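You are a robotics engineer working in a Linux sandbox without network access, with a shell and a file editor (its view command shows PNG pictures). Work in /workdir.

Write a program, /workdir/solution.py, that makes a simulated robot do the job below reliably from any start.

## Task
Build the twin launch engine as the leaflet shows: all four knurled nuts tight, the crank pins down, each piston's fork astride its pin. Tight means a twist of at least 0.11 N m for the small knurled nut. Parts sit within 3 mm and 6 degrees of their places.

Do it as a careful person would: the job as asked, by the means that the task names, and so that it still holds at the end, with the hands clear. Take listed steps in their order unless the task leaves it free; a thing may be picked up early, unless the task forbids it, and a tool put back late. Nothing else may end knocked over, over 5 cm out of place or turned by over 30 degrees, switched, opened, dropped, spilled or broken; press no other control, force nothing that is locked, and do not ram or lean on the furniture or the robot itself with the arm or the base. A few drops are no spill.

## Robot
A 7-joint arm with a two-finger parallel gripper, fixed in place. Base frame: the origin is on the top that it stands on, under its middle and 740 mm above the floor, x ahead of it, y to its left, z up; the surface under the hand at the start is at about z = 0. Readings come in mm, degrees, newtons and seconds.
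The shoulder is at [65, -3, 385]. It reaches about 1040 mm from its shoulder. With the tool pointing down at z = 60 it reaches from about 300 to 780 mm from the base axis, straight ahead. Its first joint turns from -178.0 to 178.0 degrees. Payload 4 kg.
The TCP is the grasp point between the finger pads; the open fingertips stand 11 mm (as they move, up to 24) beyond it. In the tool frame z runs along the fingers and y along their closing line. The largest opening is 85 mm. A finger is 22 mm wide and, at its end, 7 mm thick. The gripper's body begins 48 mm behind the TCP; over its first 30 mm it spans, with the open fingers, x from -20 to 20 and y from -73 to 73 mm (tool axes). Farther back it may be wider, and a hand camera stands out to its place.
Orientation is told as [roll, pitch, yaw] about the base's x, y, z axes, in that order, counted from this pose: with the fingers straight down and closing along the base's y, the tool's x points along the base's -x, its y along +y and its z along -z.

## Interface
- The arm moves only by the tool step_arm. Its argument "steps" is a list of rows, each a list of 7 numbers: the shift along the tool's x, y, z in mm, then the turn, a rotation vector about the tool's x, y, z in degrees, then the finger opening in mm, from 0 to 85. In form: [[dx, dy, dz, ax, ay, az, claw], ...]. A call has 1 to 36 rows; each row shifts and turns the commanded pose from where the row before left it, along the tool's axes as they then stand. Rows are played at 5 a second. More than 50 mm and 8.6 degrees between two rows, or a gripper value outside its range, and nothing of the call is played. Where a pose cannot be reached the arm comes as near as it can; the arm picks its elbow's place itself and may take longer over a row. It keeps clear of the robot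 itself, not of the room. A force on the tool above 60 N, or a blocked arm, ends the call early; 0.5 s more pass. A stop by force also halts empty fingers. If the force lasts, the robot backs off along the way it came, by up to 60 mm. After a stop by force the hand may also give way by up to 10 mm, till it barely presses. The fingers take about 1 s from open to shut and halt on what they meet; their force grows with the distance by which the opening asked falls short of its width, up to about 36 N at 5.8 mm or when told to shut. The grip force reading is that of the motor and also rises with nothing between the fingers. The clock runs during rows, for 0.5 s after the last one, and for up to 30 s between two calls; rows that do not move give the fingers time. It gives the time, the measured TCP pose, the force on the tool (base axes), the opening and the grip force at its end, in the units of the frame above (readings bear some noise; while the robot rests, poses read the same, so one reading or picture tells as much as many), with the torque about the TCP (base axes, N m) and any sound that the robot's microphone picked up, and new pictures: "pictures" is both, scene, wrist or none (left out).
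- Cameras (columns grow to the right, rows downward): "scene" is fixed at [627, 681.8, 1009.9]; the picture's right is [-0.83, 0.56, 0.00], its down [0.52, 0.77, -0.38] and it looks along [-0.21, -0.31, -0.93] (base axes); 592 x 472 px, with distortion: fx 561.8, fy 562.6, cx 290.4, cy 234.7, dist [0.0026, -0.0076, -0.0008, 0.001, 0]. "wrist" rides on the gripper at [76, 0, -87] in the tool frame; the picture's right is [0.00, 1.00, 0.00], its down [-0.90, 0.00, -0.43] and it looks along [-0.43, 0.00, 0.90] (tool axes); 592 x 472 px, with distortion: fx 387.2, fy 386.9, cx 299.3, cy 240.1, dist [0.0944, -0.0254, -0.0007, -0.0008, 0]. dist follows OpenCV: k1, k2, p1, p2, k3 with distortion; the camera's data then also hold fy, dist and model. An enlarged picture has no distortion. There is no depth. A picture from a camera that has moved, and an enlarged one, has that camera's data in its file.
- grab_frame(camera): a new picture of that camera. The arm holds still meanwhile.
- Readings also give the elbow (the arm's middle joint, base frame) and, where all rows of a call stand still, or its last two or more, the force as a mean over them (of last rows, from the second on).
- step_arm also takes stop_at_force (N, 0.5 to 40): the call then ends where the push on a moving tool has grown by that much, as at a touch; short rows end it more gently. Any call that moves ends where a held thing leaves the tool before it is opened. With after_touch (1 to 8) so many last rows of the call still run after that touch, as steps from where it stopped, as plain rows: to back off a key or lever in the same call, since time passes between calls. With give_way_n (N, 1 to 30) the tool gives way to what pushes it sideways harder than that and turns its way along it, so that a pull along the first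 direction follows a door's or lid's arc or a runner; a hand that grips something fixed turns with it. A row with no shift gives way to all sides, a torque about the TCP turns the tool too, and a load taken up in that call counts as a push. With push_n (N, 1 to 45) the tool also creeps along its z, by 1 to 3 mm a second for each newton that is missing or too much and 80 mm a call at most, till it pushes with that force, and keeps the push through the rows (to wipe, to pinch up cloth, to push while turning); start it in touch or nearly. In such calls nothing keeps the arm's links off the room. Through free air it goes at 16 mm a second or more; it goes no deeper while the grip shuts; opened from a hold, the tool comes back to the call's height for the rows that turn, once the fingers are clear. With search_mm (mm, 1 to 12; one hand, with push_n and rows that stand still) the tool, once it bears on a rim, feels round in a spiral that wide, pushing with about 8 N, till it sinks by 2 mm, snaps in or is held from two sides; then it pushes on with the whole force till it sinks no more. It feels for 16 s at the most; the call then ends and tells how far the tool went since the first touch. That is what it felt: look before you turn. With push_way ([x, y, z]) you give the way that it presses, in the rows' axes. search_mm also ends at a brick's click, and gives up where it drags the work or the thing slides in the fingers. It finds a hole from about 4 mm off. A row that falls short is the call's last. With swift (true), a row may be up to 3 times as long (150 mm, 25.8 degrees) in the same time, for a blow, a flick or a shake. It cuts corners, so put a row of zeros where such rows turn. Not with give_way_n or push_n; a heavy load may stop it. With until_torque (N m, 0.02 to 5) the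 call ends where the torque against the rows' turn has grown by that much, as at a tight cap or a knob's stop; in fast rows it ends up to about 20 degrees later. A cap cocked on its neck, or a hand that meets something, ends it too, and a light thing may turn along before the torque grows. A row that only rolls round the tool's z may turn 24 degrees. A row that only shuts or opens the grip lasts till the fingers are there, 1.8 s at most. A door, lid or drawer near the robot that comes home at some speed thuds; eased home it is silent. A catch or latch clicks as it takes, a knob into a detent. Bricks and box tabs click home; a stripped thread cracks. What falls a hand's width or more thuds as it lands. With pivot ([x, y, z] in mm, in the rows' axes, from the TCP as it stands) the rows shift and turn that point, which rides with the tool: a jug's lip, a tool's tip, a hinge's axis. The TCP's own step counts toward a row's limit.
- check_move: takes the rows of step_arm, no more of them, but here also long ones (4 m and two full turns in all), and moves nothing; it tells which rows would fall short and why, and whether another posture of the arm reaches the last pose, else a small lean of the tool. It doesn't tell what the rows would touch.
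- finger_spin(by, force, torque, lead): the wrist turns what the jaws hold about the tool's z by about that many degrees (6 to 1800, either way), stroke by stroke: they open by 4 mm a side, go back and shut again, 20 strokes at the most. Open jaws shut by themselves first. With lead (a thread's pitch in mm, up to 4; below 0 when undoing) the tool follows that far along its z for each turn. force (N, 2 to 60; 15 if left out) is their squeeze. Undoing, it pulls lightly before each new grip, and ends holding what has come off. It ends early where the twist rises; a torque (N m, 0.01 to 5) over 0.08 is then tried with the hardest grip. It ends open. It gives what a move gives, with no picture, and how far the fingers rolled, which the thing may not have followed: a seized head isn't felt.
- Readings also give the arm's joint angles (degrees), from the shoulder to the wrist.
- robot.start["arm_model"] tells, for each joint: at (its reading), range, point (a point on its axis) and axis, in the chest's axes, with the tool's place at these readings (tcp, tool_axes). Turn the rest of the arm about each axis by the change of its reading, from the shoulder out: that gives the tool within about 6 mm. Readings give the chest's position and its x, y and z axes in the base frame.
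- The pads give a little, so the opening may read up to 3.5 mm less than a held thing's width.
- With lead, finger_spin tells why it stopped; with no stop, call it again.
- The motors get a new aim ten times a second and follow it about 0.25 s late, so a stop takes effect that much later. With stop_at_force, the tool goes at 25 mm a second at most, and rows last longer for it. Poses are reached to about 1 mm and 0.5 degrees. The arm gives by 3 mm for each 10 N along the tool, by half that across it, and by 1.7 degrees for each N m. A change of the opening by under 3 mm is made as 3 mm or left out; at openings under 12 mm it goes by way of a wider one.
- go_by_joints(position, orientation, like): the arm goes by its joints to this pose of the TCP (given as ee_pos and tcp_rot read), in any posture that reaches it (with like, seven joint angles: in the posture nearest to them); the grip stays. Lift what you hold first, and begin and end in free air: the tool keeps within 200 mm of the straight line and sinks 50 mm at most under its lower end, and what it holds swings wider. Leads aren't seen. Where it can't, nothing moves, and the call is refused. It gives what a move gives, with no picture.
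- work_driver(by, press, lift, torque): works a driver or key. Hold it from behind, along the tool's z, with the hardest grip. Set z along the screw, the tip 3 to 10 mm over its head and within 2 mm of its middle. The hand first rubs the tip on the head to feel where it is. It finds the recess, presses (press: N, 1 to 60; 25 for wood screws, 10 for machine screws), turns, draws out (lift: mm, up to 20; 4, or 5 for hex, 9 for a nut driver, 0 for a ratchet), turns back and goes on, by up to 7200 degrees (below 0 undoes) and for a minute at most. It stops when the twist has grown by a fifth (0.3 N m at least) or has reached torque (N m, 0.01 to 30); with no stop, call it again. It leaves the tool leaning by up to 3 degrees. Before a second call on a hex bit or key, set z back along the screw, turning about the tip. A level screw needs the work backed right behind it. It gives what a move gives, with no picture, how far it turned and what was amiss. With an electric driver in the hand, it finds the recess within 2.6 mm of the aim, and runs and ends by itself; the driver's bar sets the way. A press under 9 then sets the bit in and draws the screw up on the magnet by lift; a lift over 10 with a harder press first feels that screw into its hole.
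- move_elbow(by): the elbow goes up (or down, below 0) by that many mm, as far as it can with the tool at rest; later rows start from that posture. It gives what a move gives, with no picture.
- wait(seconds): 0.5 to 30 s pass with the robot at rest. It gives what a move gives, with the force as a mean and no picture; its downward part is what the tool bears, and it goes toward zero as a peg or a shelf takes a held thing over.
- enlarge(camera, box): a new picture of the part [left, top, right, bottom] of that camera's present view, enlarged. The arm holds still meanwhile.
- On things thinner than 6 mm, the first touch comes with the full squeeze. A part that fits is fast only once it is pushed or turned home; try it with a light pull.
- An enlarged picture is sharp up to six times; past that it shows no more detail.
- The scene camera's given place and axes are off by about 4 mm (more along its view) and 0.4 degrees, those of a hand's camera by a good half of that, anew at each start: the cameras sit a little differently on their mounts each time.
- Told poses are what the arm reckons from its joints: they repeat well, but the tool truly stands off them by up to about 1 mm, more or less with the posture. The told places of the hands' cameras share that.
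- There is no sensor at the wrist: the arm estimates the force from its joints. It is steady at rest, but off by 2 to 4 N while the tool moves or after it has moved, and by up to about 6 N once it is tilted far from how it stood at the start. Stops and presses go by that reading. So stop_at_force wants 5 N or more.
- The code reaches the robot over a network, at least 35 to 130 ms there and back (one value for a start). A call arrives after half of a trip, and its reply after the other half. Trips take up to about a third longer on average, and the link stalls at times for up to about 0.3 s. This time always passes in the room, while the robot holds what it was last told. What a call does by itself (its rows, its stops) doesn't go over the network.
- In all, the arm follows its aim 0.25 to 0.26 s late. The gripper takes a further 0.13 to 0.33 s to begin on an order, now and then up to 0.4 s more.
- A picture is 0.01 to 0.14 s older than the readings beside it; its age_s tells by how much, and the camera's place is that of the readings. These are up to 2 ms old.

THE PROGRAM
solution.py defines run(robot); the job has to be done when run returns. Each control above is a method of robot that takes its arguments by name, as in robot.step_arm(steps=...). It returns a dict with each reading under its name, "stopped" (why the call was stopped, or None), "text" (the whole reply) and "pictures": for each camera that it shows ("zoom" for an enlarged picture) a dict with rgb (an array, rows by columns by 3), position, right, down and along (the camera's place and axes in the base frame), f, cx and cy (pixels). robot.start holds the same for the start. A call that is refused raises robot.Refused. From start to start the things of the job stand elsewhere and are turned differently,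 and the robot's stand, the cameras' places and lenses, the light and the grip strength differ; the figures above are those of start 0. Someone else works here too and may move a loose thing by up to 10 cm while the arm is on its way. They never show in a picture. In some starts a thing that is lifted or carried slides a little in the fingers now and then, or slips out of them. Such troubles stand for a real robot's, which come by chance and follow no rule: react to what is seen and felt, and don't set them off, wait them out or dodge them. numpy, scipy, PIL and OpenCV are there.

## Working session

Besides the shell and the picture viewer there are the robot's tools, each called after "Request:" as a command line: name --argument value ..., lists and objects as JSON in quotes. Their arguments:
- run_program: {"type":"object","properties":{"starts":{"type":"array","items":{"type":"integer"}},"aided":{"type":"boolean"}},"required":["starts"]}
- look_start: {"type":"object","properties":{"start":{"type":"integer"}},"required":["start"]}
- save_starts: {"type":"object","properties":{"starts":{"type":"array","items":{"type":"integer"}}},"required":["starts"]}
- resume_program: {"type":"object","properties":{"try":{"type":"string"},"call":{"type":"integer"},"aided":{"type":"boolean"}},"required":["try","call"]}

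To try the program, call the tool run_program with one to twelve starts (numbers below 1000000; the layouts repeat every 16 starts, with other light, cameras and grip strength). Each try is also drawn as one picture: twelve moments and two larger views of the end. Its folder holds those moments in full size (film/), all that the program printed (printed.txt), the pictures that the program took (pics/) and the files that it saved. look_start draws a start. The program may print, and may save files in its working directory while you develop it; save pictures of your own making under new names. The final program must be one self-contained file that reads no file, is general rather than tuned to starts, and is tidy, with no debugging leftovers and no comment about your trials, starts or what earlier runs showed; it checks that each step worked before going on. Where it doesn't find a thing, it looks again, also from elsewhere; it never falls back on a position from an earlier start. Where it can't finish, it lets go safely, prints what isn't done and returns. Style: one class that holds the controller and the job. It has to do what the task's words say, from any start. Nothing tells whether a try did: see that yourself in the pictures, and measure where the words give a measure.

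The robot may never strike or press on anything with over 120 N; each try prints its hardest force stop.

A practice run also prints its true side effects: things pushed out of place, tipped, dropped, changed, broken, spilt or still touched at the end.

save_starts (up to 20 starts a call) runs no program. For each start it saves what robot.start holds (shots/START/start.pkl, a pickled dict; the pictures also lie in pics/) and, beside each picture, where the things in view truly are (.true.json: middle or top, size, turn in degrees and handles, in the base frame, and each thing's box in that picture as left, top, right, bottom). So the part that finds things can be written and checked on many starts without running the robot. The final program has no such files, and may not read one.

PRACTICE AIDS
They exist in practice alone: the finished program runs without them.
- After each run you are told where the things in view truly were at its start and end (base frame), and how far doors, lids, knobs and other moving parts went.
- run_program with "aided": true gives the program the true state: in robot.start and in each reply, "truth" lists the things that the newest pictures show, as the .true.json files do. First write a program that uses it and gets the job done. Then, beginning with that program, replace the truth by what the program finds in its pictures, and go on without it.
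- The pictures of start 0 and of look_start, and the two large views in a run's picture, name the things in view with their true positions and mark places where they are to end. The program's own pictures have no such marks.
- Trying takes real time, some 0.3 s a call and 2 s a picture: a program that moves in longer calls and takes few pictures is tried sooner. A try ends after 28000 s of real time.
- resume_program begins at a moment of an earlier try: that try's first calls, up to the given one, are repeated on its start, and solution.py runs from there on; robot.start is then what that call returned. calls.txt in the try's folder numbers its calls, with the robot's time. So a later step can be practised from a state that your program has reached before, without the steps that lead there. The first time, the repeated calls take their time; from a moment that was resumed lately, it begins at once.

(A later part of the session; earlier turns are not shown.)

Request:
run_program --starts '[77,78,79,80,81,84,85,87,88,89,91,92]'

```text
start 77: the program ran to its end; ended at 2733 s after 1191 calls; force stops 0; side effects: none; picture: runs/052_start77/film.png
truly, at the start (base frame, mm): bright twin crank middle [374.0, 510.0, 30.0], turned 180.0 degrees; brass bearing keep middle [725.0, 563.0, 16.0], turned 177.0 degrees; brass bearing keep middle [621.0, 399.0, 18.0], turned -156.0 degrees; maroon disc wheel middle [205.0, 441.0, 48.0], turned -160.0 degrees; turned pillar middle [578.0, 463.0, 61.0], turned 180.0 degrees; turned pillar middle [578.0, 413.0, 61.0], turned 180.0 degrees; turned pillar middle [531.0, 463.0, 61.0], turned 180.0 degrees; turned pillar middle [531.0, 413.0, 61.0], turned 180.0 degrees; maroon cylinder platform middle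 [637.0, 313.0, 24.0], turned 180.0 degrees; lagged cylinder middle [133.0, 356.0, 38.0], turned 4.0 degrees; fork-ended piston middle [180.0, 320.0, 87.0], turned -180.0 degrees; brass gland head middle [177.0, 265.0, 23.0], turned 139.0 degrees; lagged cylinder middle [15.0, 320.0, 38.0], turned 169.0 degrees; fork-ended piston middle [90.0, 320.0, 87.0], turned 180.0 degrees; brass gland head middle [73.0, 366.0, 23.0], turned 8.0 degrees; small knurled nut middle [616.0, 472.0, 18.0], turned 8.0 degrees
truly, at the end (base frame, mm): bright twin crank middle [362.0, 370.0, 62.0], turned 180.0 degrees; brass bearing keep middle [313.0, 370.0, 72.0], turned 180.0 degrees; brass bearing keep middle [437.0, 370.0, 72.0], turned 179.0 degrees; maroon disc wheel middle [284.0, 370.0, 65.0], turned 180.0 degrees; turned pillar middle [332.0, 391.0, 85.0], turned -165.0 degrees; turned pillar middle [418.0, 349.0, 85.0], turned 131.0 degrees; turned pillar middle [418.0, 391.0, 85.0], turned 179.0 degrees; maroon cylinder platform middle [375.0, 370.0, 129.0], turned 180.0 degrees; lagged cylinder middle [399.0, 370.0, 153.0], turned -27.0 degrees; fork-ended piston middle [398.0, 370.0, 123.0], turned 0.0 degrees; brass gland head middle [177.0, 265.0, 23.0], turned 139.0 degrees; lagged cylinder middle [351.0, 369.0, 153.0], turned -37.0 degrees; fork-ended piston middle [103.0, 475.0, 21.0], turned 137.0 degrees; brass gland head middle [73.0, 366.0, 23.0], turned 8.0 degrees; small knurled nut middle [437.0, 391.0, 84.0], turned 21.0 degrees; small knurled nut middle [313.0, 391.0, 84.0], turned -101.0 degrees
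Not done, because the piston slipped out of the fingers: piston, head, head

start 78: the program ran to its end; ended at 2084 s after 1032 calls; force stops 0; side effects: none; picture: runs/052_start78/film.png
truly, at the start (base frame, mm): bright twin crank middle [578.0, 112.0, 21.0], turned -47.0 degrees; brass bearing keep middle [774.0, -215.0, 18.0], turned 135.0 degrees; brass bearing keep middle [676.0, -203.0, 18.0], turned -49.0 degrees; maroon disc wheel middle [350.0, 40.0, 48.0], turned -33.0 degrees; turned pillar middle [701.0, -116.0, 61.0], turned 135.0 degrees; turned pillar middle [665.0, -152.0, 61.0], turned 135.0 degrees; turned pillar middle [668.0, -83.0, 61.0], turned 135.0 degrees; turned pillar middle [632.0, -119.0, 61.0], turned 135.0 degrees; maroon cylinder platform middle [637.0, -264.0, 24.0], turned 135.0 degrees; lagged cylinder middle [340.0, 178.0, 38.0], turned -146.0 degrees; fork-ended piston middle [318.0, 64.0, 87.0], turned 135.0 degrees; brass gland head middle [395.0, 121.0, 23.0], turned 71.0 degrees; lagged cylinder middle [365.0, 265.0, 38.0], turned 120.0 degrees; fork-ended piston middle [255.0, 127.0, 87.0], turned 135.0 degrees; brass gland head middle [392.0, 348.0, 13.0], turned -62.0 degrees; small knurled nut middle [669.0, -39.0, 18.0], turned 112.0 degrees
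truly, at the end (base frame, mm): bright twin crank middle [483.0, -30.0, 62.0], turned 135.0 degrees; brass bearing keep middle [447.0, 5.0, 72.0], turned -45.0 degrees; brass bearing keep middle [536.0, -82.0, 72.0], turned 135.0 degrees; maroon disc wheel middle [427.0, 26.0, 65.0], turned -45.0 degrees; turned pillar middle [446.0, -23.0, 85.0], turned 108.0 degrees; turned pillar middle [476.0, 7.0, 85.0], turned -130.0 degrees; turned pillar middle [507.0, -84.0, 85.0], turned -163.0 degrees; turned pillar middle [537.0, -54.0, 85.0], turned 2.0 degrees; maroon cylinder platform middle [492.0, -38.0, 129.0], turned 135.0 degrees; lagged cylinder middle [508.0, -55.0, 153.0], turned 178.0 degrees; fork-ended piston middle [508.0, -55.0, 123.0], turned 135.0 degrees; brass gland head middle [509.0, -55.0, 183.0], turned -45.0 degrees; lagged cylinder middle [474.0, -21.0, 153.0], turned 142.0 degrees; fork-ended piston middle [474.0, -21.0, 123.0], turned 136.0 degrees; brass gland head middle [474.0, -21.0, 183.0], turned -112.0 degrees; small knurled nut middle [550.0, -68.0, 84.0], turned 124.0 degrees
Out of place at the last look: nothing

start 79: the program ran to its end; ended at 2028 s after 1033 calls; force stops 0; side effects: none; picture: runs/052_start79/film.png
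truly, at the start (base frame, mm): bright twin crank middle [504.0, 68.0, 21.0], turned -38.0 degrees; brass bearing keep middle [653.0, -182.0, 18.0], turned -107.0 degrees; brass bearing keep middle [842.0, -147.0, 16.0], turned -127.0 degrees; maroon disc wheel middle [288.0, 45.0, 48.0], turned 125.0 degrees; turned pillar middle [665.0, -81.0, 61.0], turned 135.0 degrees; turned pillar middle [630.0, -116.0, 61.0], turned 135.0 degrees; turned pillar middle [632.0, -48.0, 61.0], turned 135.0 degrees; turned pillar middle [597.0, -83.0, 61.0], turned 135.0 degrees; maroon cylinder platform middle [601.0, -229.0, 24.0], turned 135.0 degrees; lagged cylinder middle [399.0, 286.0, 38.0], turned -109.0 degrees; fork-ended piston middle [283.0, 99.0, 87.0], turned 135.0 degrees; brass gland head middle [309.0, 139.0, 23.0], turned -43.0 degrees; lagged cylinder middle [229.0, 284.0, 38.0], turned 163.0 degrees; fork-ended piston middle [219.0, 163.0, 87.0], turned 135.0 degrees; brass gland head middle [268.0, 214.0, 23.0], turned -140.0 degrees; small knurled nut middle [692.0, -234.0, 18.0], turned -2.0 degrees
truly, at the end (base frame, mm): bright twin crank middle [447.0, 6.0, 62.0], turned 135.0 degrees; brass bearing keep middle [500.0, -47.0, 72.0], turned -45.0 degrees; brass bearing keep middle [413.0, 41.0, 72.0], turned 135.0 degrees; maroon disc wheel middle [392.0, 61.0, 65.0], turned 135.0 degrees; turned pillar middle [440.0, 42.0, 85.0], turned -173.0 degrees; turned pillar middle [472.0, -48.0, 85.0], turned 110.0 degrees; turned pillar middle [502.0, -19.0, 85.0], turned 167.0 degrees; maroon cylinder platform middle [456.0, -3.0, 129.0], turned 135.0 degrees; lagged cylinder middle [473.0, -20.0, 153.0], turned -55.0 degrees; fork-ended piston middle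 [473.0, -20.0, 123.0], turned 135.0 degrees; brass gland head middle [473.0, -20.0, 183.0], turned 123.0 degrees; lagged cylinder middle [439.0, 14.0, 153.0], turned 79.0 degrees; fork-ended piston middle [439.0, 14.0, 123.0], turned 136.0 degrees; brass gland head middle [440.0, 14.0, 183.0], turned -109.0 degrees; small knurled nut middle [427.0, 56.0, 84.0], turned 70.0 degrees; small knurled nut middle [515.0, -32.0, 84.0], turned 119.0 degrees
Out of place at the last look: nothing

start 80: the program ran to its end; ended at 2249 s after 1060 calls; force stops 0; side effects: none; picture: runs/052_start80/film.png
truly, at the start (base frame, mm): bright twin crank middle [479.0, 423.0, 21.0], turned 45.0 degrees; brass bearing keep middle [592.0, 268.0, 18.0], turned -103.0 degrees; brass bearing keep middle [601.0, 404.0, 18.0], turned -122.0 degrees; maroon disc wheel middle [261.0, 356.0, 48.0], turned 127.0 degrees; turned pillar middle [628.0, 363.0, 61.0], turned -180.0 degrees; turned pillar middle [628.0, 313.0, 61.0], turned -180.0 degrees; turned pillar middle [581.0, 363.0, 61.0], turned -180.0 degrees; turned pillar middle [581.0, 313.0, 61.0], turned -180.0 degrees; maroon cylinder platform middle [687.0, 213.0, 24.0], turned -180.0 degrees; lagged cylinder middle [170.0, 339.0, 38.0], turned -140.0 degrees; fork-ended piston middle [230.0, 220.0, 87.0], turned -180.0 degrees; brass gland head middle [184.0, 173.0, 23.0], turned 175.0 degrees; lagged cylinder middle [91.0, 264.0, 38.0], turned 24.0 degrees; fork-ended piston middle [140.0, 220.0, 87.0], turned 180.0 degrees; brass gland head middle [74.0, 443.0, 23.0], turned 71.0 degrees; small knurled nut middle [789.0, 394.0, 18.0], turned 6.0 degrees
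truly, at the end (base frame, mm): bright twin crank middle [412.0, 270.0, 62.0], turned -180.0 degrees; brass bearing keep middle [487.0, 271.0, 72.0], turned -180.0 degrees; brass bearing keep middle [363.0, 270.0, 72.0], turned 0.0 degrees; maroon disc wheel middle [334.0, 270.0, 65.0], turned 0.0 degrees; turned pillar middle [382.0, 249.0, 85.0], turned 138.0 degrees; turned pillar middle [382.0, 291.0, 85.0], turned -74.0 degrees; turned pillar middle [468.0, 249.0, 85.0], turned -58.0 degrees; turned pillar middle [468.0, 291.0, 85.0], turned 40.0 degrees; maroon cylinder platform middle [425.0, 270.0, 129.0], turned -180.0 degrees; lagged cylinder middle [448.0, 270.0, 153.0], turned -152.0 degrees; fork-ended piston middle [448.0, 270.0, 123.0], turned -180.0 degrees; brass gland head middle [448.0, 270.0, 183.0], turned 129.0 degrees; lagged cylinder middle [400.0, 270.0, 153.0], turned -24.0 degrees; fork-ended piston middle [400.0, 270.0, 123.0], turned -180.0 degrees; brass gland head middle [400.0, 271.0, 183.0], turned -91.0 degrees; small knurled nut middle [363.0, 249.0, 84.0], turned 138.0 degrees
Out of place at the last look: nothing

start 81: the program ran to its end; ended at 1801 s after 790 calls; force stops 0; side effects: none; picture: runs/052_start81/film.png
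truly, at the start (base frame, mm): bright twin crank middle [560.0, 326.0, 30.0], turned 90.0 degrees; brass bearing keep middle [532.0, 8.0, 18.0], turned -175.0 degrees; brass bearing keep middle [495.0, 60.0, 18.0], turned 90.0 degrees; maroon disc wheel middle [607.0, 416.0, 48.0], turned -162.0 degrees; turned pillar middle [513.0, 122.0, 61.0], turned 90.0 degrees; turned pillar middle [463.0, 122.0, 61.0], turned 90.0 degrees; turned pillar middle [513.0, 169.0, 61.0], turned 90.0 degrees; turned pillar middle [463.0, 169.0, 61.0], turned 90.0 degrees; maroon cylinder platform middle [363.0, 63.0, 24.0], turned 90.0 degrees; lagged cylinder middle [555.0, 568.0, 38.0], turned 90.0 degrees; fork-ended piston middle [370.0, 520.0, 87.0], turned 90.0 degrees; brass gland head middle [450.0, 534.0, 23.0], turned 71.0 degrees; lagged cylinder middle [364.0, 658.0, 38.0], turned -149.0 degrees; fork-ended piston middle [370.0, 610.0, 87.0], turned 90.0 degrees; brass gland head middle [533.0, 707.0, 13.0], turned 56.0 degrees; small knurled nut middle [590.0, 208.0, 18.0], turned 87.0 degrees
truly, at the end (base frame, mm): bright twin crank middle [420.0, 338.0, 62.0], turned 90.0 degrees; brass bearing keep middle [420.0, 387.0, 72.0], turned -90.0 degrees; brass bearing keep middle [420.0, 263.0, 72.0], turned 90.0 degrees; maroon disc wheel middle [420.0, 416.0, 65.0], turned -90.0 degrees; turned pillar middle [399.0, 368.0, 85.0], turned 62.0 degrees; turned pillar middle [441.0, 368.0, 85.0], turned -119.0 degrees; turned pillar middle [399.0, 282.0, 85.0], turned -118.0 degrees; turned pillar middle [441.0, 282.0, 85.0], turned 33.0 degrees; maroon cylinder platform middle [420.0, 325.0, 129.0], turned 90.0 degrees; lagged cylinder middle [420.0, 301.0, 153.0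], turned -145.0 degrees; fork-ended piston middle [370.0, 520.0, 87.0], turned 90.0 degrees; brass gland head middle [450.0, 534.0, 23.0], turned 71.0 degrees; lagged cylinder middle [364.0, 658.0, 38.0], turned -148.0 degrees; fork-ended piston middle [370.0, 610.0, 87.0], turned 90.0 degrees; brass gland head middle [533.0, 708.0, 13.0], turned 56.0 degrees; small knurled nut middle [441.0, 263.0, 84.0], turned 39.0 degrees
Not done, because the arm found no free way: cylinder, piston, piston, head, head

start 84: the program ran to its end; ended at 2261 s after 1057 calls; force stops 0; side effects: none; picture: runs/052_start84/film.png
truly, at the start (base frame, mm): bright twin crank middle [660.0, 61.0, 30.0], turned 135.0 degrees; brass bearing keep middle [883.0, -195.0, 18.0], turned -18.0 degrees; brass bearing keep middle [832.0, -324.0, 8.0], turned -41.0 degrees; maroon disc wheel middle [466.0, 131.0, 48.0], turned 147.0 degrees; turned pillar middle [771.0, -116.0, 61.0], turned 135.0 degrees; turned pillar middle [736.0, -152.0, 61.0], turned 135.0 degrees; turned pillar middle [738.0, -83.0, 61.0], turned 135.0 degrees; turned pillar middle [703.0, -119.0, 61.0], turned 135.0 degrees; maroon cylinder platform middle [707.0, -264.0, 24.0], turned 135.0 degrees; lagged cylinder middle [565.0, 216.0, 38.0], turned -135.0 degrees; fork-ended piston middle [389.0, 64.0, 87.0], turned 135.0 degrees; brass gland head middle [449.0, -85.0, 23.0], turned -55.0 degrees; lagged cylinder middle [406.0, 288.0, 38.0], turned -91.0 degrees; fork-ended piston middle [325.0, 127.0, 87.0], turned 135.0 degrees; brass gland head middle [288.0, 181.0, 23.0], turned 46.0 degrees; small knurled nut middle [760.0, -211.0, 18.0], turned 7.0 degrees
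truly, at the end (base frame, mm): bright twin crank middle [553.0, -29.0, 62.0], turned 135.0 degrees; brass bearing keep middle [606.0, -82.0, 72.0], turned -45.0 degrees; brass bearing keep middle [519.0, 6.0, 72.0], turned 135.0 degrees; maroon disc wheel middle [498.0, 26.0, 65.0], turned 135.0 degrees; turned pillar middle [517.0, -23.0, 85.0], turned 96.0 degrees; turned pillar middle [546.0, 7.0, 85.0], turned 35.0 degrees; turned pillar middle [578.0, -83.0, 85.0], turned 6.0 degrees; turned pillar middle [607.0, -54.0, 85.0], turned -132.0 degrees; maroon cylinder platform middle [562.0, -38.0, 129.0], turned 135.0 degrees; lagged cylinder middle [579.0, -55.0, 153.0], turned -82.0 degrees; fork-ended piston middle [579.0, -55.0, 123.0], turned 135.0 degrees; brass gland head middle [579.0, -55.0, 183.0], turned 169.0 degrees; lagged cylinder middle [545.0, -21.0, 153.0], turned -92.0 degrees; fork-ended piston middle [545.0, -21.0, 123.0], turned 135.0 degrees; brass gland head middle [546.0, -21.0, 183.0], turned -15.0 degrees; small knurled nut middle [591.0, -97.0, 84.0], turned 9.0 degrees
Out of place at the last look: nothing

start 85: the program ran to its end; ended at 2196 s after 1022 calls; force stops 0; side effects: none; picture: runs/052_start85/film.png
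truly, at the start (base frame, mm): bright twin crank middle [374.0, 560.0, 30.0], turned -180.0 degrees; brass bearing keep middle [736.0, 507.0, 18.0], turned 171.0 degrees; brass bearing keep middle [532.0, 409.0, 18.0], turned -172.0 degrees; maroon disc wheel middle [207.0, 496.0, 48.0], turned -10.0 degrees; turned pillar middle [578.0, 513.0, 61.0], turned 180.0 degrees; turned pillar middle [578.0, 463.0, 61.0], turned 180.0 degrees; turned pillar middle [531.0, 513.0, 61.0], turned -180.0 degrees; turned pillar middle [531.0, 463.0, 61.0], turned 180.0 degrees; maroon cylinder platform middle [637.0, 363.0, 24.0], turned -180.0 degrees; lagged cylinder middle [182.0, 257.0, 19.0], turned 0.0 degrees; fork-ended piston middle [180.0, 370.0, 87.0], turned -180.0 degrees; brass gland head middle [253.0, 323.0, 23.0], turned 3.0 degrees; lagged cylinder middle [33.0, 417.0, 38.0], turned -115.0 degrees; fork-ended piston middle [90.0, 370.0, 87.0], turned -180.0 degrees; brass gland head middle [52.0, 622.0, 13.0], turned 175.0 degrees; small knurled nut middle [688.0, 622.0, 6.0], turned 103.0 degrees
truly, at the end (base frame, mm): bright twin crank middle [362.0, 420.0, 62.0], turned -180.0 degrees; brass bearing keep middle [313.0, 420.0, 72.0], turned 0.0 degrees; brass bearing keep middle [437.0, 421.0, 72.0], turned 180.0 degrees; maroon disc wheel middle [284.0, 420.0, 65.0], turned 0.0 degrees; turned pillar middle [332.0, 399.0, 85.0], turned -59.0 degrees; turned pillar middle [332.0, 441.0, 85.0], turned 180.0 degrees; turned pillar middle [418.0, 399.0, 85.0], turned 165.0 degrees; turned pillar middle [418.0, 441.0, 85.0], turned -134.0 degrees; maroon cylinder platform middle [375.0, 420.0, 129.0], turned -180.0 degrees; lagged cylinder middle [399.0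, 420.0, 153.0], turned 157.0 degrees; fork-ended piston middle [399.0, 420.0, 123.0], turned 180.0 degrees; brass gland head middle [399.0, 421.0, 183.0], turned -126.0 degrees; lagged cylinder middle [351.0, 421.0, 153.0], turned 175.0 degrees; fork-ended piston middle [351.0, 421.0, 123.0], turned 0.0 degrees; brass gland head middle [351.0, 421.0, 183.0], turned 116.0 degrees; small knurled nut middle [313.0, 441.0, 84.0], turned -135.0 degrees
Out of place at the last look: nothing

start 87: the program ran to its end; ended at 2030 s after 938 calls; force stops 0; side effects: none; picture: runs/052_start87/film.png
truly, at the start (base frame, mm): bright twin crank middle [554.0, 96.0, 30.0], turned 135.0 degrees; brass bearing keep middle [763.0, -196.0, 18.0], turned 38.0 degrees; brass bearing keep middle [716.0, -123.0, 18.0], turned 172.0 degrees; maroon disc wheel middle [381.0, 217.0, 48.0], turned 57.0 degrees; turned pillar middle [665.0, -81.0, 61.0], turned 135.0 degrees; turned pillar middle [630.0, -116.0, 61.0], turned 135.0 degrees; turned pillar middle [632.0, -48.0, 61.0], turned 135.0 degrees; turned pillar middle [597.0, -83.0, 61.0], turned 135.0 degrees; maroon cylinder platform middle [601.0, -229.0, 24.0], turned 135.0 degrees; lagged cylinder middle [236.0, 76.0, 38.0], turned -148.0 degrees; fork-ended piston middle [283.0, 99.0, 87.0], turned 135.0 degrees; brass gland head middle [300.0, 152.0, 23.0], turned -21.0 degrees; lagged cylinder middle [303.0, 343.0, 38.0], turned -94.0 degrees; fork-ended piston middle [219.0, 163.0, 87.0], turned 135.0 degrees; brass gland head middle [230.0, 236.0, 23.0], turned 80.0 degrees; small knurled nut middle [739.0, -65.0, 18.0], turned 159.0 degrees
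truly, at the end (base frame, mm): bright twin crank middle [447.0, 6.0, 62.0], turned 135.0 degrees; brass bearing keep middle [413.0, 41.0, 72.0], turned 135.0 degrees; brass bearing keep middle [500.0, -47.0, 72.0], turned 134.0 degrees; maroon disc wheel middle [392.0, 61.0, 65.0], turned -45.0 degrees; turned pillar middle [411.0, 12.0, 85.0], turned 114.0 degrees; turned pillar middle [441.0, 42.0, 85.0], turned 92.0 degrees; turned pillar middle [472.0, -48.0, 85.0], turned 125.0 degrees; turned pillar middle [501.0, -19.0, 85.0], turned 35.0 degrees; maroon cylinder platform middle [456.0, -3.0, 129.0], turned 135.0 degrees; lagged cylinder middle [473.0, -20.0, 153.0], turned -17.0 degrees; fork-ended piston middle [473.0, -20.0, 123.0], turned 135.0 degrees; brass gland head middle [473.0, -20.0, 183.0], turned -103.0 degrees; lagged cylinder middle [439.0, 14.0, 153.0], turned -133.0 degrees; fork-ended piston middle [439.0, 14.0, 123.0], turned 136.0 degrees; brass gland head middle [440.0, 14.0, 183.0], turned -132.0 degrees; small knurled nut middle [515.0, -32.0, 84.0], turned 133.0 degrees
Out of place at the last look: nothing

start 88: the program ran to its end; ended at 2050 s after 977 calls; force stops 0; side effects: none; picture: runs/052_start88/film.png
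truly, at the start (base frame, mm): bright twin crank middle [559.0, -5.0, 21.0], turned 101.0 degrees; brass bearing keep middle [677.0, -281.0, 18.0], turned 18.0 degrees; brass bearing keep middle [755.0, -212.0, 18.0], turned 100.0 degrees; maroon disc wheel middle [388.0, -138.0, 48.0], turned 157.0 degrees; turned pillar middle [665.0, -152.0, 61.0], turned 135.0 degrees; turned pillar middle [630.0, -187.0, 61.0], turned 135.0 degrees; turned pillar middle [632.0, -119.0, 61.0], turned 135.0 degrees; turned pillar middle [597.0, -154.0, 61.0], turned 135.0 degrees; maroon cylinder platform middle [601.0, -300.0, 24.0], turned 135.0 degrees; lagged cylinder middle [244.0, -22.0, 38.0], turned -112.0 degrees; fork-ended piston middle [283.0, 28.0, 87.0], turned 135.0 degrees; brass gland head middle [339.0, 46.0, 23.0], turned 75.0 degrees; lagged cylinder middle [355.0, 202.0, 38.0], turned 20.0 degrees; fork-ended piston middle [219.0, 92.0, 87.0], turned 135.0 degrees; brass gland head middle [264.0, 273.0, 16.0], turned 39.0 degrees; small knurled nut middle [729.0, -87.0, 18.0], turned -28.0 degrees
truly, at the end (base frame, mm): bright twin crank middle [447.0, -65.0, 62.0], turned 135.0 degrees; brass bearing keep middle [500.0, -118.0, 72.0], turned -45.0 degrees; brass bearing keep middle [413.0, -30.0, 72.0], turned -45.0 degrees; maroon disc wheel middle [392.0, -10.0, 65.0], turned 135.0 degrees; turned pillar middle [411.0, -58.0, 85.0], turned 107.0 degrees; turned pillar middle [440.0, -29.0, 85.0], turned 119.0 degrees; turned pillar middle [472.0, -119.0, 85.0], turned -116.0 degrees; turned pillar middle [501.0, -90.0, 85.0], turned -163.0 degrees; maroon cylinder platform middle [456.0, -74.0, 129.0], turned 135.0 degrees; lagged cylinder middle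 [473.0, -91.0, 153.0], turned -84.0 degrees; fork-ended piston middle [473.0, -91.0, 123.0], turned 135.0 degrees; brass gland head middle [473.0, -90.0, 183.0], turned -50.0 degrees; lagged cylinder middle [439.0, -57.0, 153.0], turned 9.0 degrees; fork-ended piston middle [439.0, -57.0, 123.0], turned 135.0 degrees; brass gland head middle [439.0, -56.0, 183.0], turned -114.0 degrees; small knurled nut middle [485.0, -133.0, 84.0], turned -17.0 degrees
Out of place at the last look: nothing

start 89: the program ran to its end; ended at 2362 s after 1083 calls; force stops 0; side effects: none; picture: runs/052_start89/film.png
truly, at the start (base frame, mm): bright twin crank middle [485.0, -165.0, 30.0], turned 45.0 degrees; brass bearing keep middle [209.0, -350.0, 18.0], turned 45.0 degrees; brass bearing keep middle [191.0, -389.0, 18.0], turned -142.0 degrees; maroon disc wheel middle [558.0, 19.0, 48.0], turned 0.0 degrees; turned pillar middle [308.0, -276.0, 61.0], turned 45.0 degrees; turned pillar middle [272.0, -241.0, 61.0], turned 45.0 degrees; turned pillar middle [341.0, -243.0, 61.0], turned 45.0 degrees; turned pillar middle [305.0, -208.0, 61.0], turned 45.0 degrees; maroon cylinder platform middle [160.0, -212.0, 24.0], turned 45.0 degrees; lagged cylinder middle [470.0, -117.0, 38.0], turned 145.0 degrees; fork-ended piston middle [488.0, 106.0, 87.0], turned 45.0 degrees; brass gland head middle [714.0, -26.0, 15.0], turned 136.0 degrees; lagged cylinder middle [711.0, 201.0, 18.0], turned 135.0 degrees; fork-ended piston middle [552.0, 170.0, 87.0], turned 45.0 degrees; brass gland head middle [779.0, 41.0, 16.0], turned 25.0 degrees; small knurled nut middle [260.0, -433.0, 18.0], turned 31.0 degrees
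truly, at the end (base frame, mm): bright twin crank middle [394.0, -58.0, 62.0], turned 45.0 degrees; brass bearing keep middle [341.0, -111.0, 72.0], turned -135.0 degrees; brass bearing keep middle [429.0, -23.0, 72.0], turned 45.0 degrees; maroon disc wheel middle [449.0, -3.0, 65.0], turned 45.0 degrees; turned pillar middle [401.0, -22.0, 85.0], turned 89.0 degrees; turned pillar middle [430.0, -51.0, 85.0], turned 105.0 degrees; turned pillar middle [340.0, -82.0, 85.0], turned 70.0 degrees; turned pillar middle [370.0, -112.0, 85.0], turned 0.0 degrees; maroon cylinder platform middle [385.0, -67.0, 129.0], turned 45.0 degrees; lagged cylinder middle [368.0, -84.0, 153.0], turned 159.0 degrees; fork-ended piston middle [368.0, -84.0, 123.0], turned 45.0 degrees; brass gland head middle [368.0, -84.0, 183.0], turned -2.0 degrees; lagged cylinder middle [402.0, -50.0, 153.0], turned -3.0 degrees; fork-ended piston middle [402.0, -50.0, 123.0], turned 45.0 degrees; brass gland head middle [402.0, -50.0, 183.0], turned -135.0 degrees; small knurled nut middle [414.0, -8.0, 84.0], turned -68.0 degrees
Out of place at the last look: nothing

start 91: the program ran to its end; ended at 2343 s after 1090 calls; force stops 0; side effects: none; picture: runs/052_start91/film.png
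truly, at the start (base frame, mm): bright twin crank middle [376.0, 349.0, 21.0], turned 179.0 degrees; brass bearing keep middle [803.0, 392.0, 15.0], turned -147.0 degrees; brass bearing keep middle [731.0, 302.0, 18.0], turned 105.0 degrees; maroon disc wheel middle [329.0, 408.0, 48.0], turned -93.0 degrees; turned pillar middle [628.0, 363.0, 61.0], turned -180.0 degrees; turned pillar middle [628.0, 313.0, 61.0], turned -180.0 degrees; turned pillar middle [581.0, 363.0, 61.0], turned -180.0 degrees; turned pillar middle [581.0, 313.0, 61.0], turned -180.0 degrees; maroon cylinder platform middle [687.0, 213.0, 24.0], turned -180.0 degrees; lagged cylinder middle [187.0, 257.0, 38.0], turned -82.0 degrees; fork-ended piston middle [230.0, 220.0, 87.0], turned -180.0 degrees; brass gland head middle [174.0, 396.0, 23.0], turned -138.0 degrees; lagged cylinder middle [66.0, 254.0, 38.0], turned -11.0 degrees; fork-ended piston middle [140.0, 220.0, 87.0], turned -180.0 degrees; brass gland head middle [139.0, 474.0, 13.0], turned 12.0 degrees; small knurled nut middle [740.0, 441.0, 18.0], turned 165.0 degrees
truly, at the end (base frame, mm): bright twin crank middle [412.0, 270.0, 62.0], turned 180.0 degrees; brass bearing keep middle [363.0, 270.0, 72.0], turned 180.0 degrees; brass bearing keep middle [487.0, 270.0, 72.0], turned 180.0 degrees; maroon disc wheel middle [334.0, 270.0, 65.0], turned 180.0 degrees; turned pillar middle [381.0, 249.0, 85.0], turned 167.0 degrees; turned pillar middle [382.0, 291.0, 85.0], turned 164.0 degrees; turned pillar middle [467.0, 249.0, 85.0], turned 150.0 degrees; turned pillar middle [467.0, 291.0, 85.0], turned -151.0 degrees; maroon cylinder platform middle [425.0, 270.0, 129.0], turned -180.0 degrees; lagged cylinder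 middle [448.0, 270.0, 153.0], turned -132.0 degrees; fork-ended piston middle [448.0, 270.0, 123.0], turned -180.0 degrees; brass gland head middle [448.0, 270.0, 183.0], turned 79.0 degrees; lagged cylinder middle [400.0, 270.0, 153.0], turned -75.0 degrees; fork-ended piston middle [400.0, 270.0, 123.0], turned 180.0 degrees; brass gland head middle [400.0, 271.0, 183.0], turned -32.0 degrees; small knurled nut middle [363.0, 291.0, 84.0], turned 49.0 degrees
Out of place at the last look: nothing

start 92: the program ran to its end; ended at 2206 s after 1038 calls; force stops 0; side effects: none; picture: runs/052_start92/film.png
truly, at the start (base frame, mm): bright twin crank middle [489.0, 177.0, 25.0], turned 153.0 degrees; brass bearing keep middle [767.0, -165.0, 18.0], turned 43.0 degrees; brass bearing keep middle [686.0, 3.0, 18.0], turned 71.0 degrees; maroon disc wheel middle [222.0, -15.0, 11.0], turned -110.0 degrees; turned pillar middle [665.0, -81.0, 61.0], turned 135.0 degrees; turned pillar middle [630.0, -116.0, 61.0], turned 135.0 degrees; turned pillar middle [632.0, -48.0, 61.0], turned 135.0 degrees; turned pillar middle [597.0, -83.0, 61.0], turned 135.0 degrees; maroon cylinder platform middle [601.0, -229.0, 24.0], turned 135.0 degrees; lagged cylinder middle [588.0, 86.0, 38.0], turned 63.0 degrees; fork-ended piston middle [283.0, 99.0, 87.0], turned 135.0 degrees; brass gland head middle [396.0, 144.0, 23.0], turned -44.0 degrees; lagged cylinder middle [347.0, 328.0, 38.0], turned 70.0 degrees; fork-ended piston middle [219.0, 163.0, 87.0], turned 135.0 degrees; brass gland head middle [294.0, 293.0, 23.0], turned -147.0 degrees; small knurled nut middle [745.0, -258.0, 6.0], turned 169.0 degrees
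truly, at the end (base frame, mm): bright twin crank middle [448.0, 6.0, 62.0], turned 135.0 degrees; brass bearing keep middle [412.0, 41.0, 72.0], turned 135.0 degrees; brass bearing keep middle [500.0, -46.0, 72.0], turned 135.0 degrees; maroon disc wheel middle [392.0, 61.0, 65.0], turned -45.0 degrees; turned pillar middle [411.0, 13.0, 85.0], turned 179.0 degrees; turned pillar middle [440.0, 42.0, 85.0], turned -174.0 degrees; turned pillar middle [472.0, -48.0, 85.0], turned -105.0 degrees; turned pillar middle [502.0, -19.0, 85.0], turned 156.0 degrees; maroon cylinder platform middle [456.0, -3.0, 129.0], turned 135.0 degrees; lagged cylinder middle [473.0, -20.0, 153.0], turned 112.0 degrees; fork-ended piston middle [473.0, -20.0, 123.0], turned 133.0 degrees; brass gland head middle [473.0, -20.0, 183.0], turned 45.0 degrees; lagged cylinder middle [439.0, 14.0, 153.0], turned 6.0 degrees; fork-ended piston middle [439.0, 14.0, 123.0], turned 135.0 degrees; brass gland head middle [439.0, 14.0, 183.0], turned -163.0 degrees; small knurled nut middle [427.0, 56.0, 84.0], turned -34.0 degrees
Out of place at the last look: nothing
```

```bash
cd /workdir; ls; ls runs | tail -15; wc -l src/*.py; cat dev/sum.sh; cat dev/show.sh
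```

```text
bak
dev
pics
runs
shots
solution.py
src
start0
049_start75
050_start75
051_start67
052_start77
052_start78
052_start79
052_start80
052_start81
052_start84
052_start85
052_start87
052_start88
052_start89
052_start91
052_start92
   230 src/10_head.py
   164 src/20_models.py
   141 src/25_parts.py
   214 src/30_sight.py
   215 src/35_search.py
   271 src/50_arm.py
   211 src/60_find.py
   537 src/70_job.py
  1983 total
#!/bin/bash
for d in /workdir/runs/$1_start*; do echo "## $(basename $d): $(grep -E 'TROUBLE|END|leant|ARMROOM|slip |misplaced|park|sound|Traceback' $d/log.txt | sed -e 's/|[0-9]* */ /' -e 's/! refused go_by_joints.*/REF/' -e 's/TROUBLE the //' | uniq -f1 | cut -c1-70 | head -${2:-14} | tr '\n' ';')"; done
#!/bin/bash
# show.sh RUN [from call] [to call] [width]
sed -e 's/the force on the tool changed by as much as was asked.*/FORCE/' -e 's/the twist at the wrist rose to the torque asked for/TWIST/' "$1/log.txt" | grep -v -e '! step_arm stopped in row [0-9]*: FORCE' -e '   measure (' -e '   level ' -e 'stops so far: [0-9]*, the hardest at [0-9]* N$' -e refused -e ' found [a-z]* \[' | awk -F'|' -v a=${2:-0} -v b=${3:-99999} '$1>=a && $1<=b' | sed -e 's/|[0-9]* / /' | uniq -f1 | cut -c1-${4:-150}
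```

```bash
cd /workdir; dev/sum.sh 052 | head -100
```

```text
## 052_start77: 112 park [293.6 -100.1 39.7] 1.17;137 park [271.4 -99.9 37.4] 179.73;202 park [261.1 -131.5 49.1] 20.56;893 slip 0.00 28.40 [189.8 -22.4 265.3];893 piston slipped out of the fingers;927 park [200.2 -100.1 44.6] 89.98;954 park [345.7 -100.0 52.2] 85.18;981 park [203.8 -141.0 40.0] 90.68;1008 park [207.9 -139.0 49.8] 85.06;1033 park [205.9 -140.0 40.0] 89.74;1058 park [208.3 -138.9 49.8] 85.07;1083 park [208.6 -138.8 50.1] 84.73;1108 park [208.7 -138.5 40.2] 90.09;1133 park [201.2 -142.9 43.8] 85.04;
## 052_start78: 160 park [3.41 -128.2 40.4] 0.88;279 nut did not go home;1032 END 19;
## 052_start79: 329 nut did not go home;1023 END 19;
## 052_start80: 232 keep does not sit right;433 park [-9.67 -117.5 43.3] 90.56;477 ARMROOM 2.98 [-2.00 62.0 -1.00 116.0 108.0 -59.0 -2.00];481 ARMROOM 2.94 [-2.00 62.0 -1.00 116.0 108.0 -59.0 -2.00];1057 END 19;
## 052_start81: 113 slip 31.00 1.50 [-266.3 -76.0 130.4];113 keep slipped out of the fingers;534 slip 6.50 1.50 [-156.8 -43.1 163.9];534 pillar slipped out of the fingers;786 arm found no free way;786 park [-293.2 -117.4 67.1] 0.44;786 arm found no free way;786 park [-294.6 -117.9 67.1] 0.44;786 arm found no free way;786 park [-292.3 -116.3 67.1] 0.44;786 arm found no free way;786 park [-296.1 -117.6 67.1] 0.44;786 arm found no free way;786 park [-297.2 -116.7 67.1] 0.44;
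## 052_start84: 153 park [265.9 -113.8 36.9] 90.36;181 park [272.1 -37.1 32.9] 27.03;398 park [245.4 -130.1 41.4] 3.30;1020 ARMROOM -6.16 [100.0 28.0 85.0 120.0 -32.0 61.0 63.0];1050 END 19;
## 052_start85: 332 park [272.3 -75.5 42.7] 5.58;432 park [281.9 -89.6 41.3] 4.53;752 park [245.0 -66.0 44.1] 90.00;1018 END 19;
## 052_start87: 932 END 19;
## 052_start88: 972 END 19;
## 052_start89: 685 slip 33.50 1.10 [-140.8 19.27 159.0];685 platform slipped out of the fingers;718 park [256.6 -88.3 38.4] 2.88;720 slip 35.60 1.00 [275.6 -70.4 162.3];720 platform slipped out of the fingers;783 cylinder is no longer where it was;852 park [256.5 -68.3 44.5] 89.74;854 slip 0.00 14.80 [267.8 -28.6 136.0];854 cylinder slipped out of the fingers;1081 END 19;
## 052_start91: 202 park [-3.60 -110.9 39.0] 4.52;341 park [-168.9 95.0 36.1] 109.78;511 park [-168.7 64.7 37.1] 109.38;1087 END 19;
## 052_start92: 431 park [-163.3 68.1 43.0] 89.60;524 park [242.4 -48.7 52.5] 89.93;701 slip 0.00 23.50 [-202.2 -91.2 202.1];701 pillar slipped out of the fingers;1008 ARMROOM 1.74 [87.0 21.0 47.0 111.0 -18.00 56.0 -15.00];1037 END 19;
```

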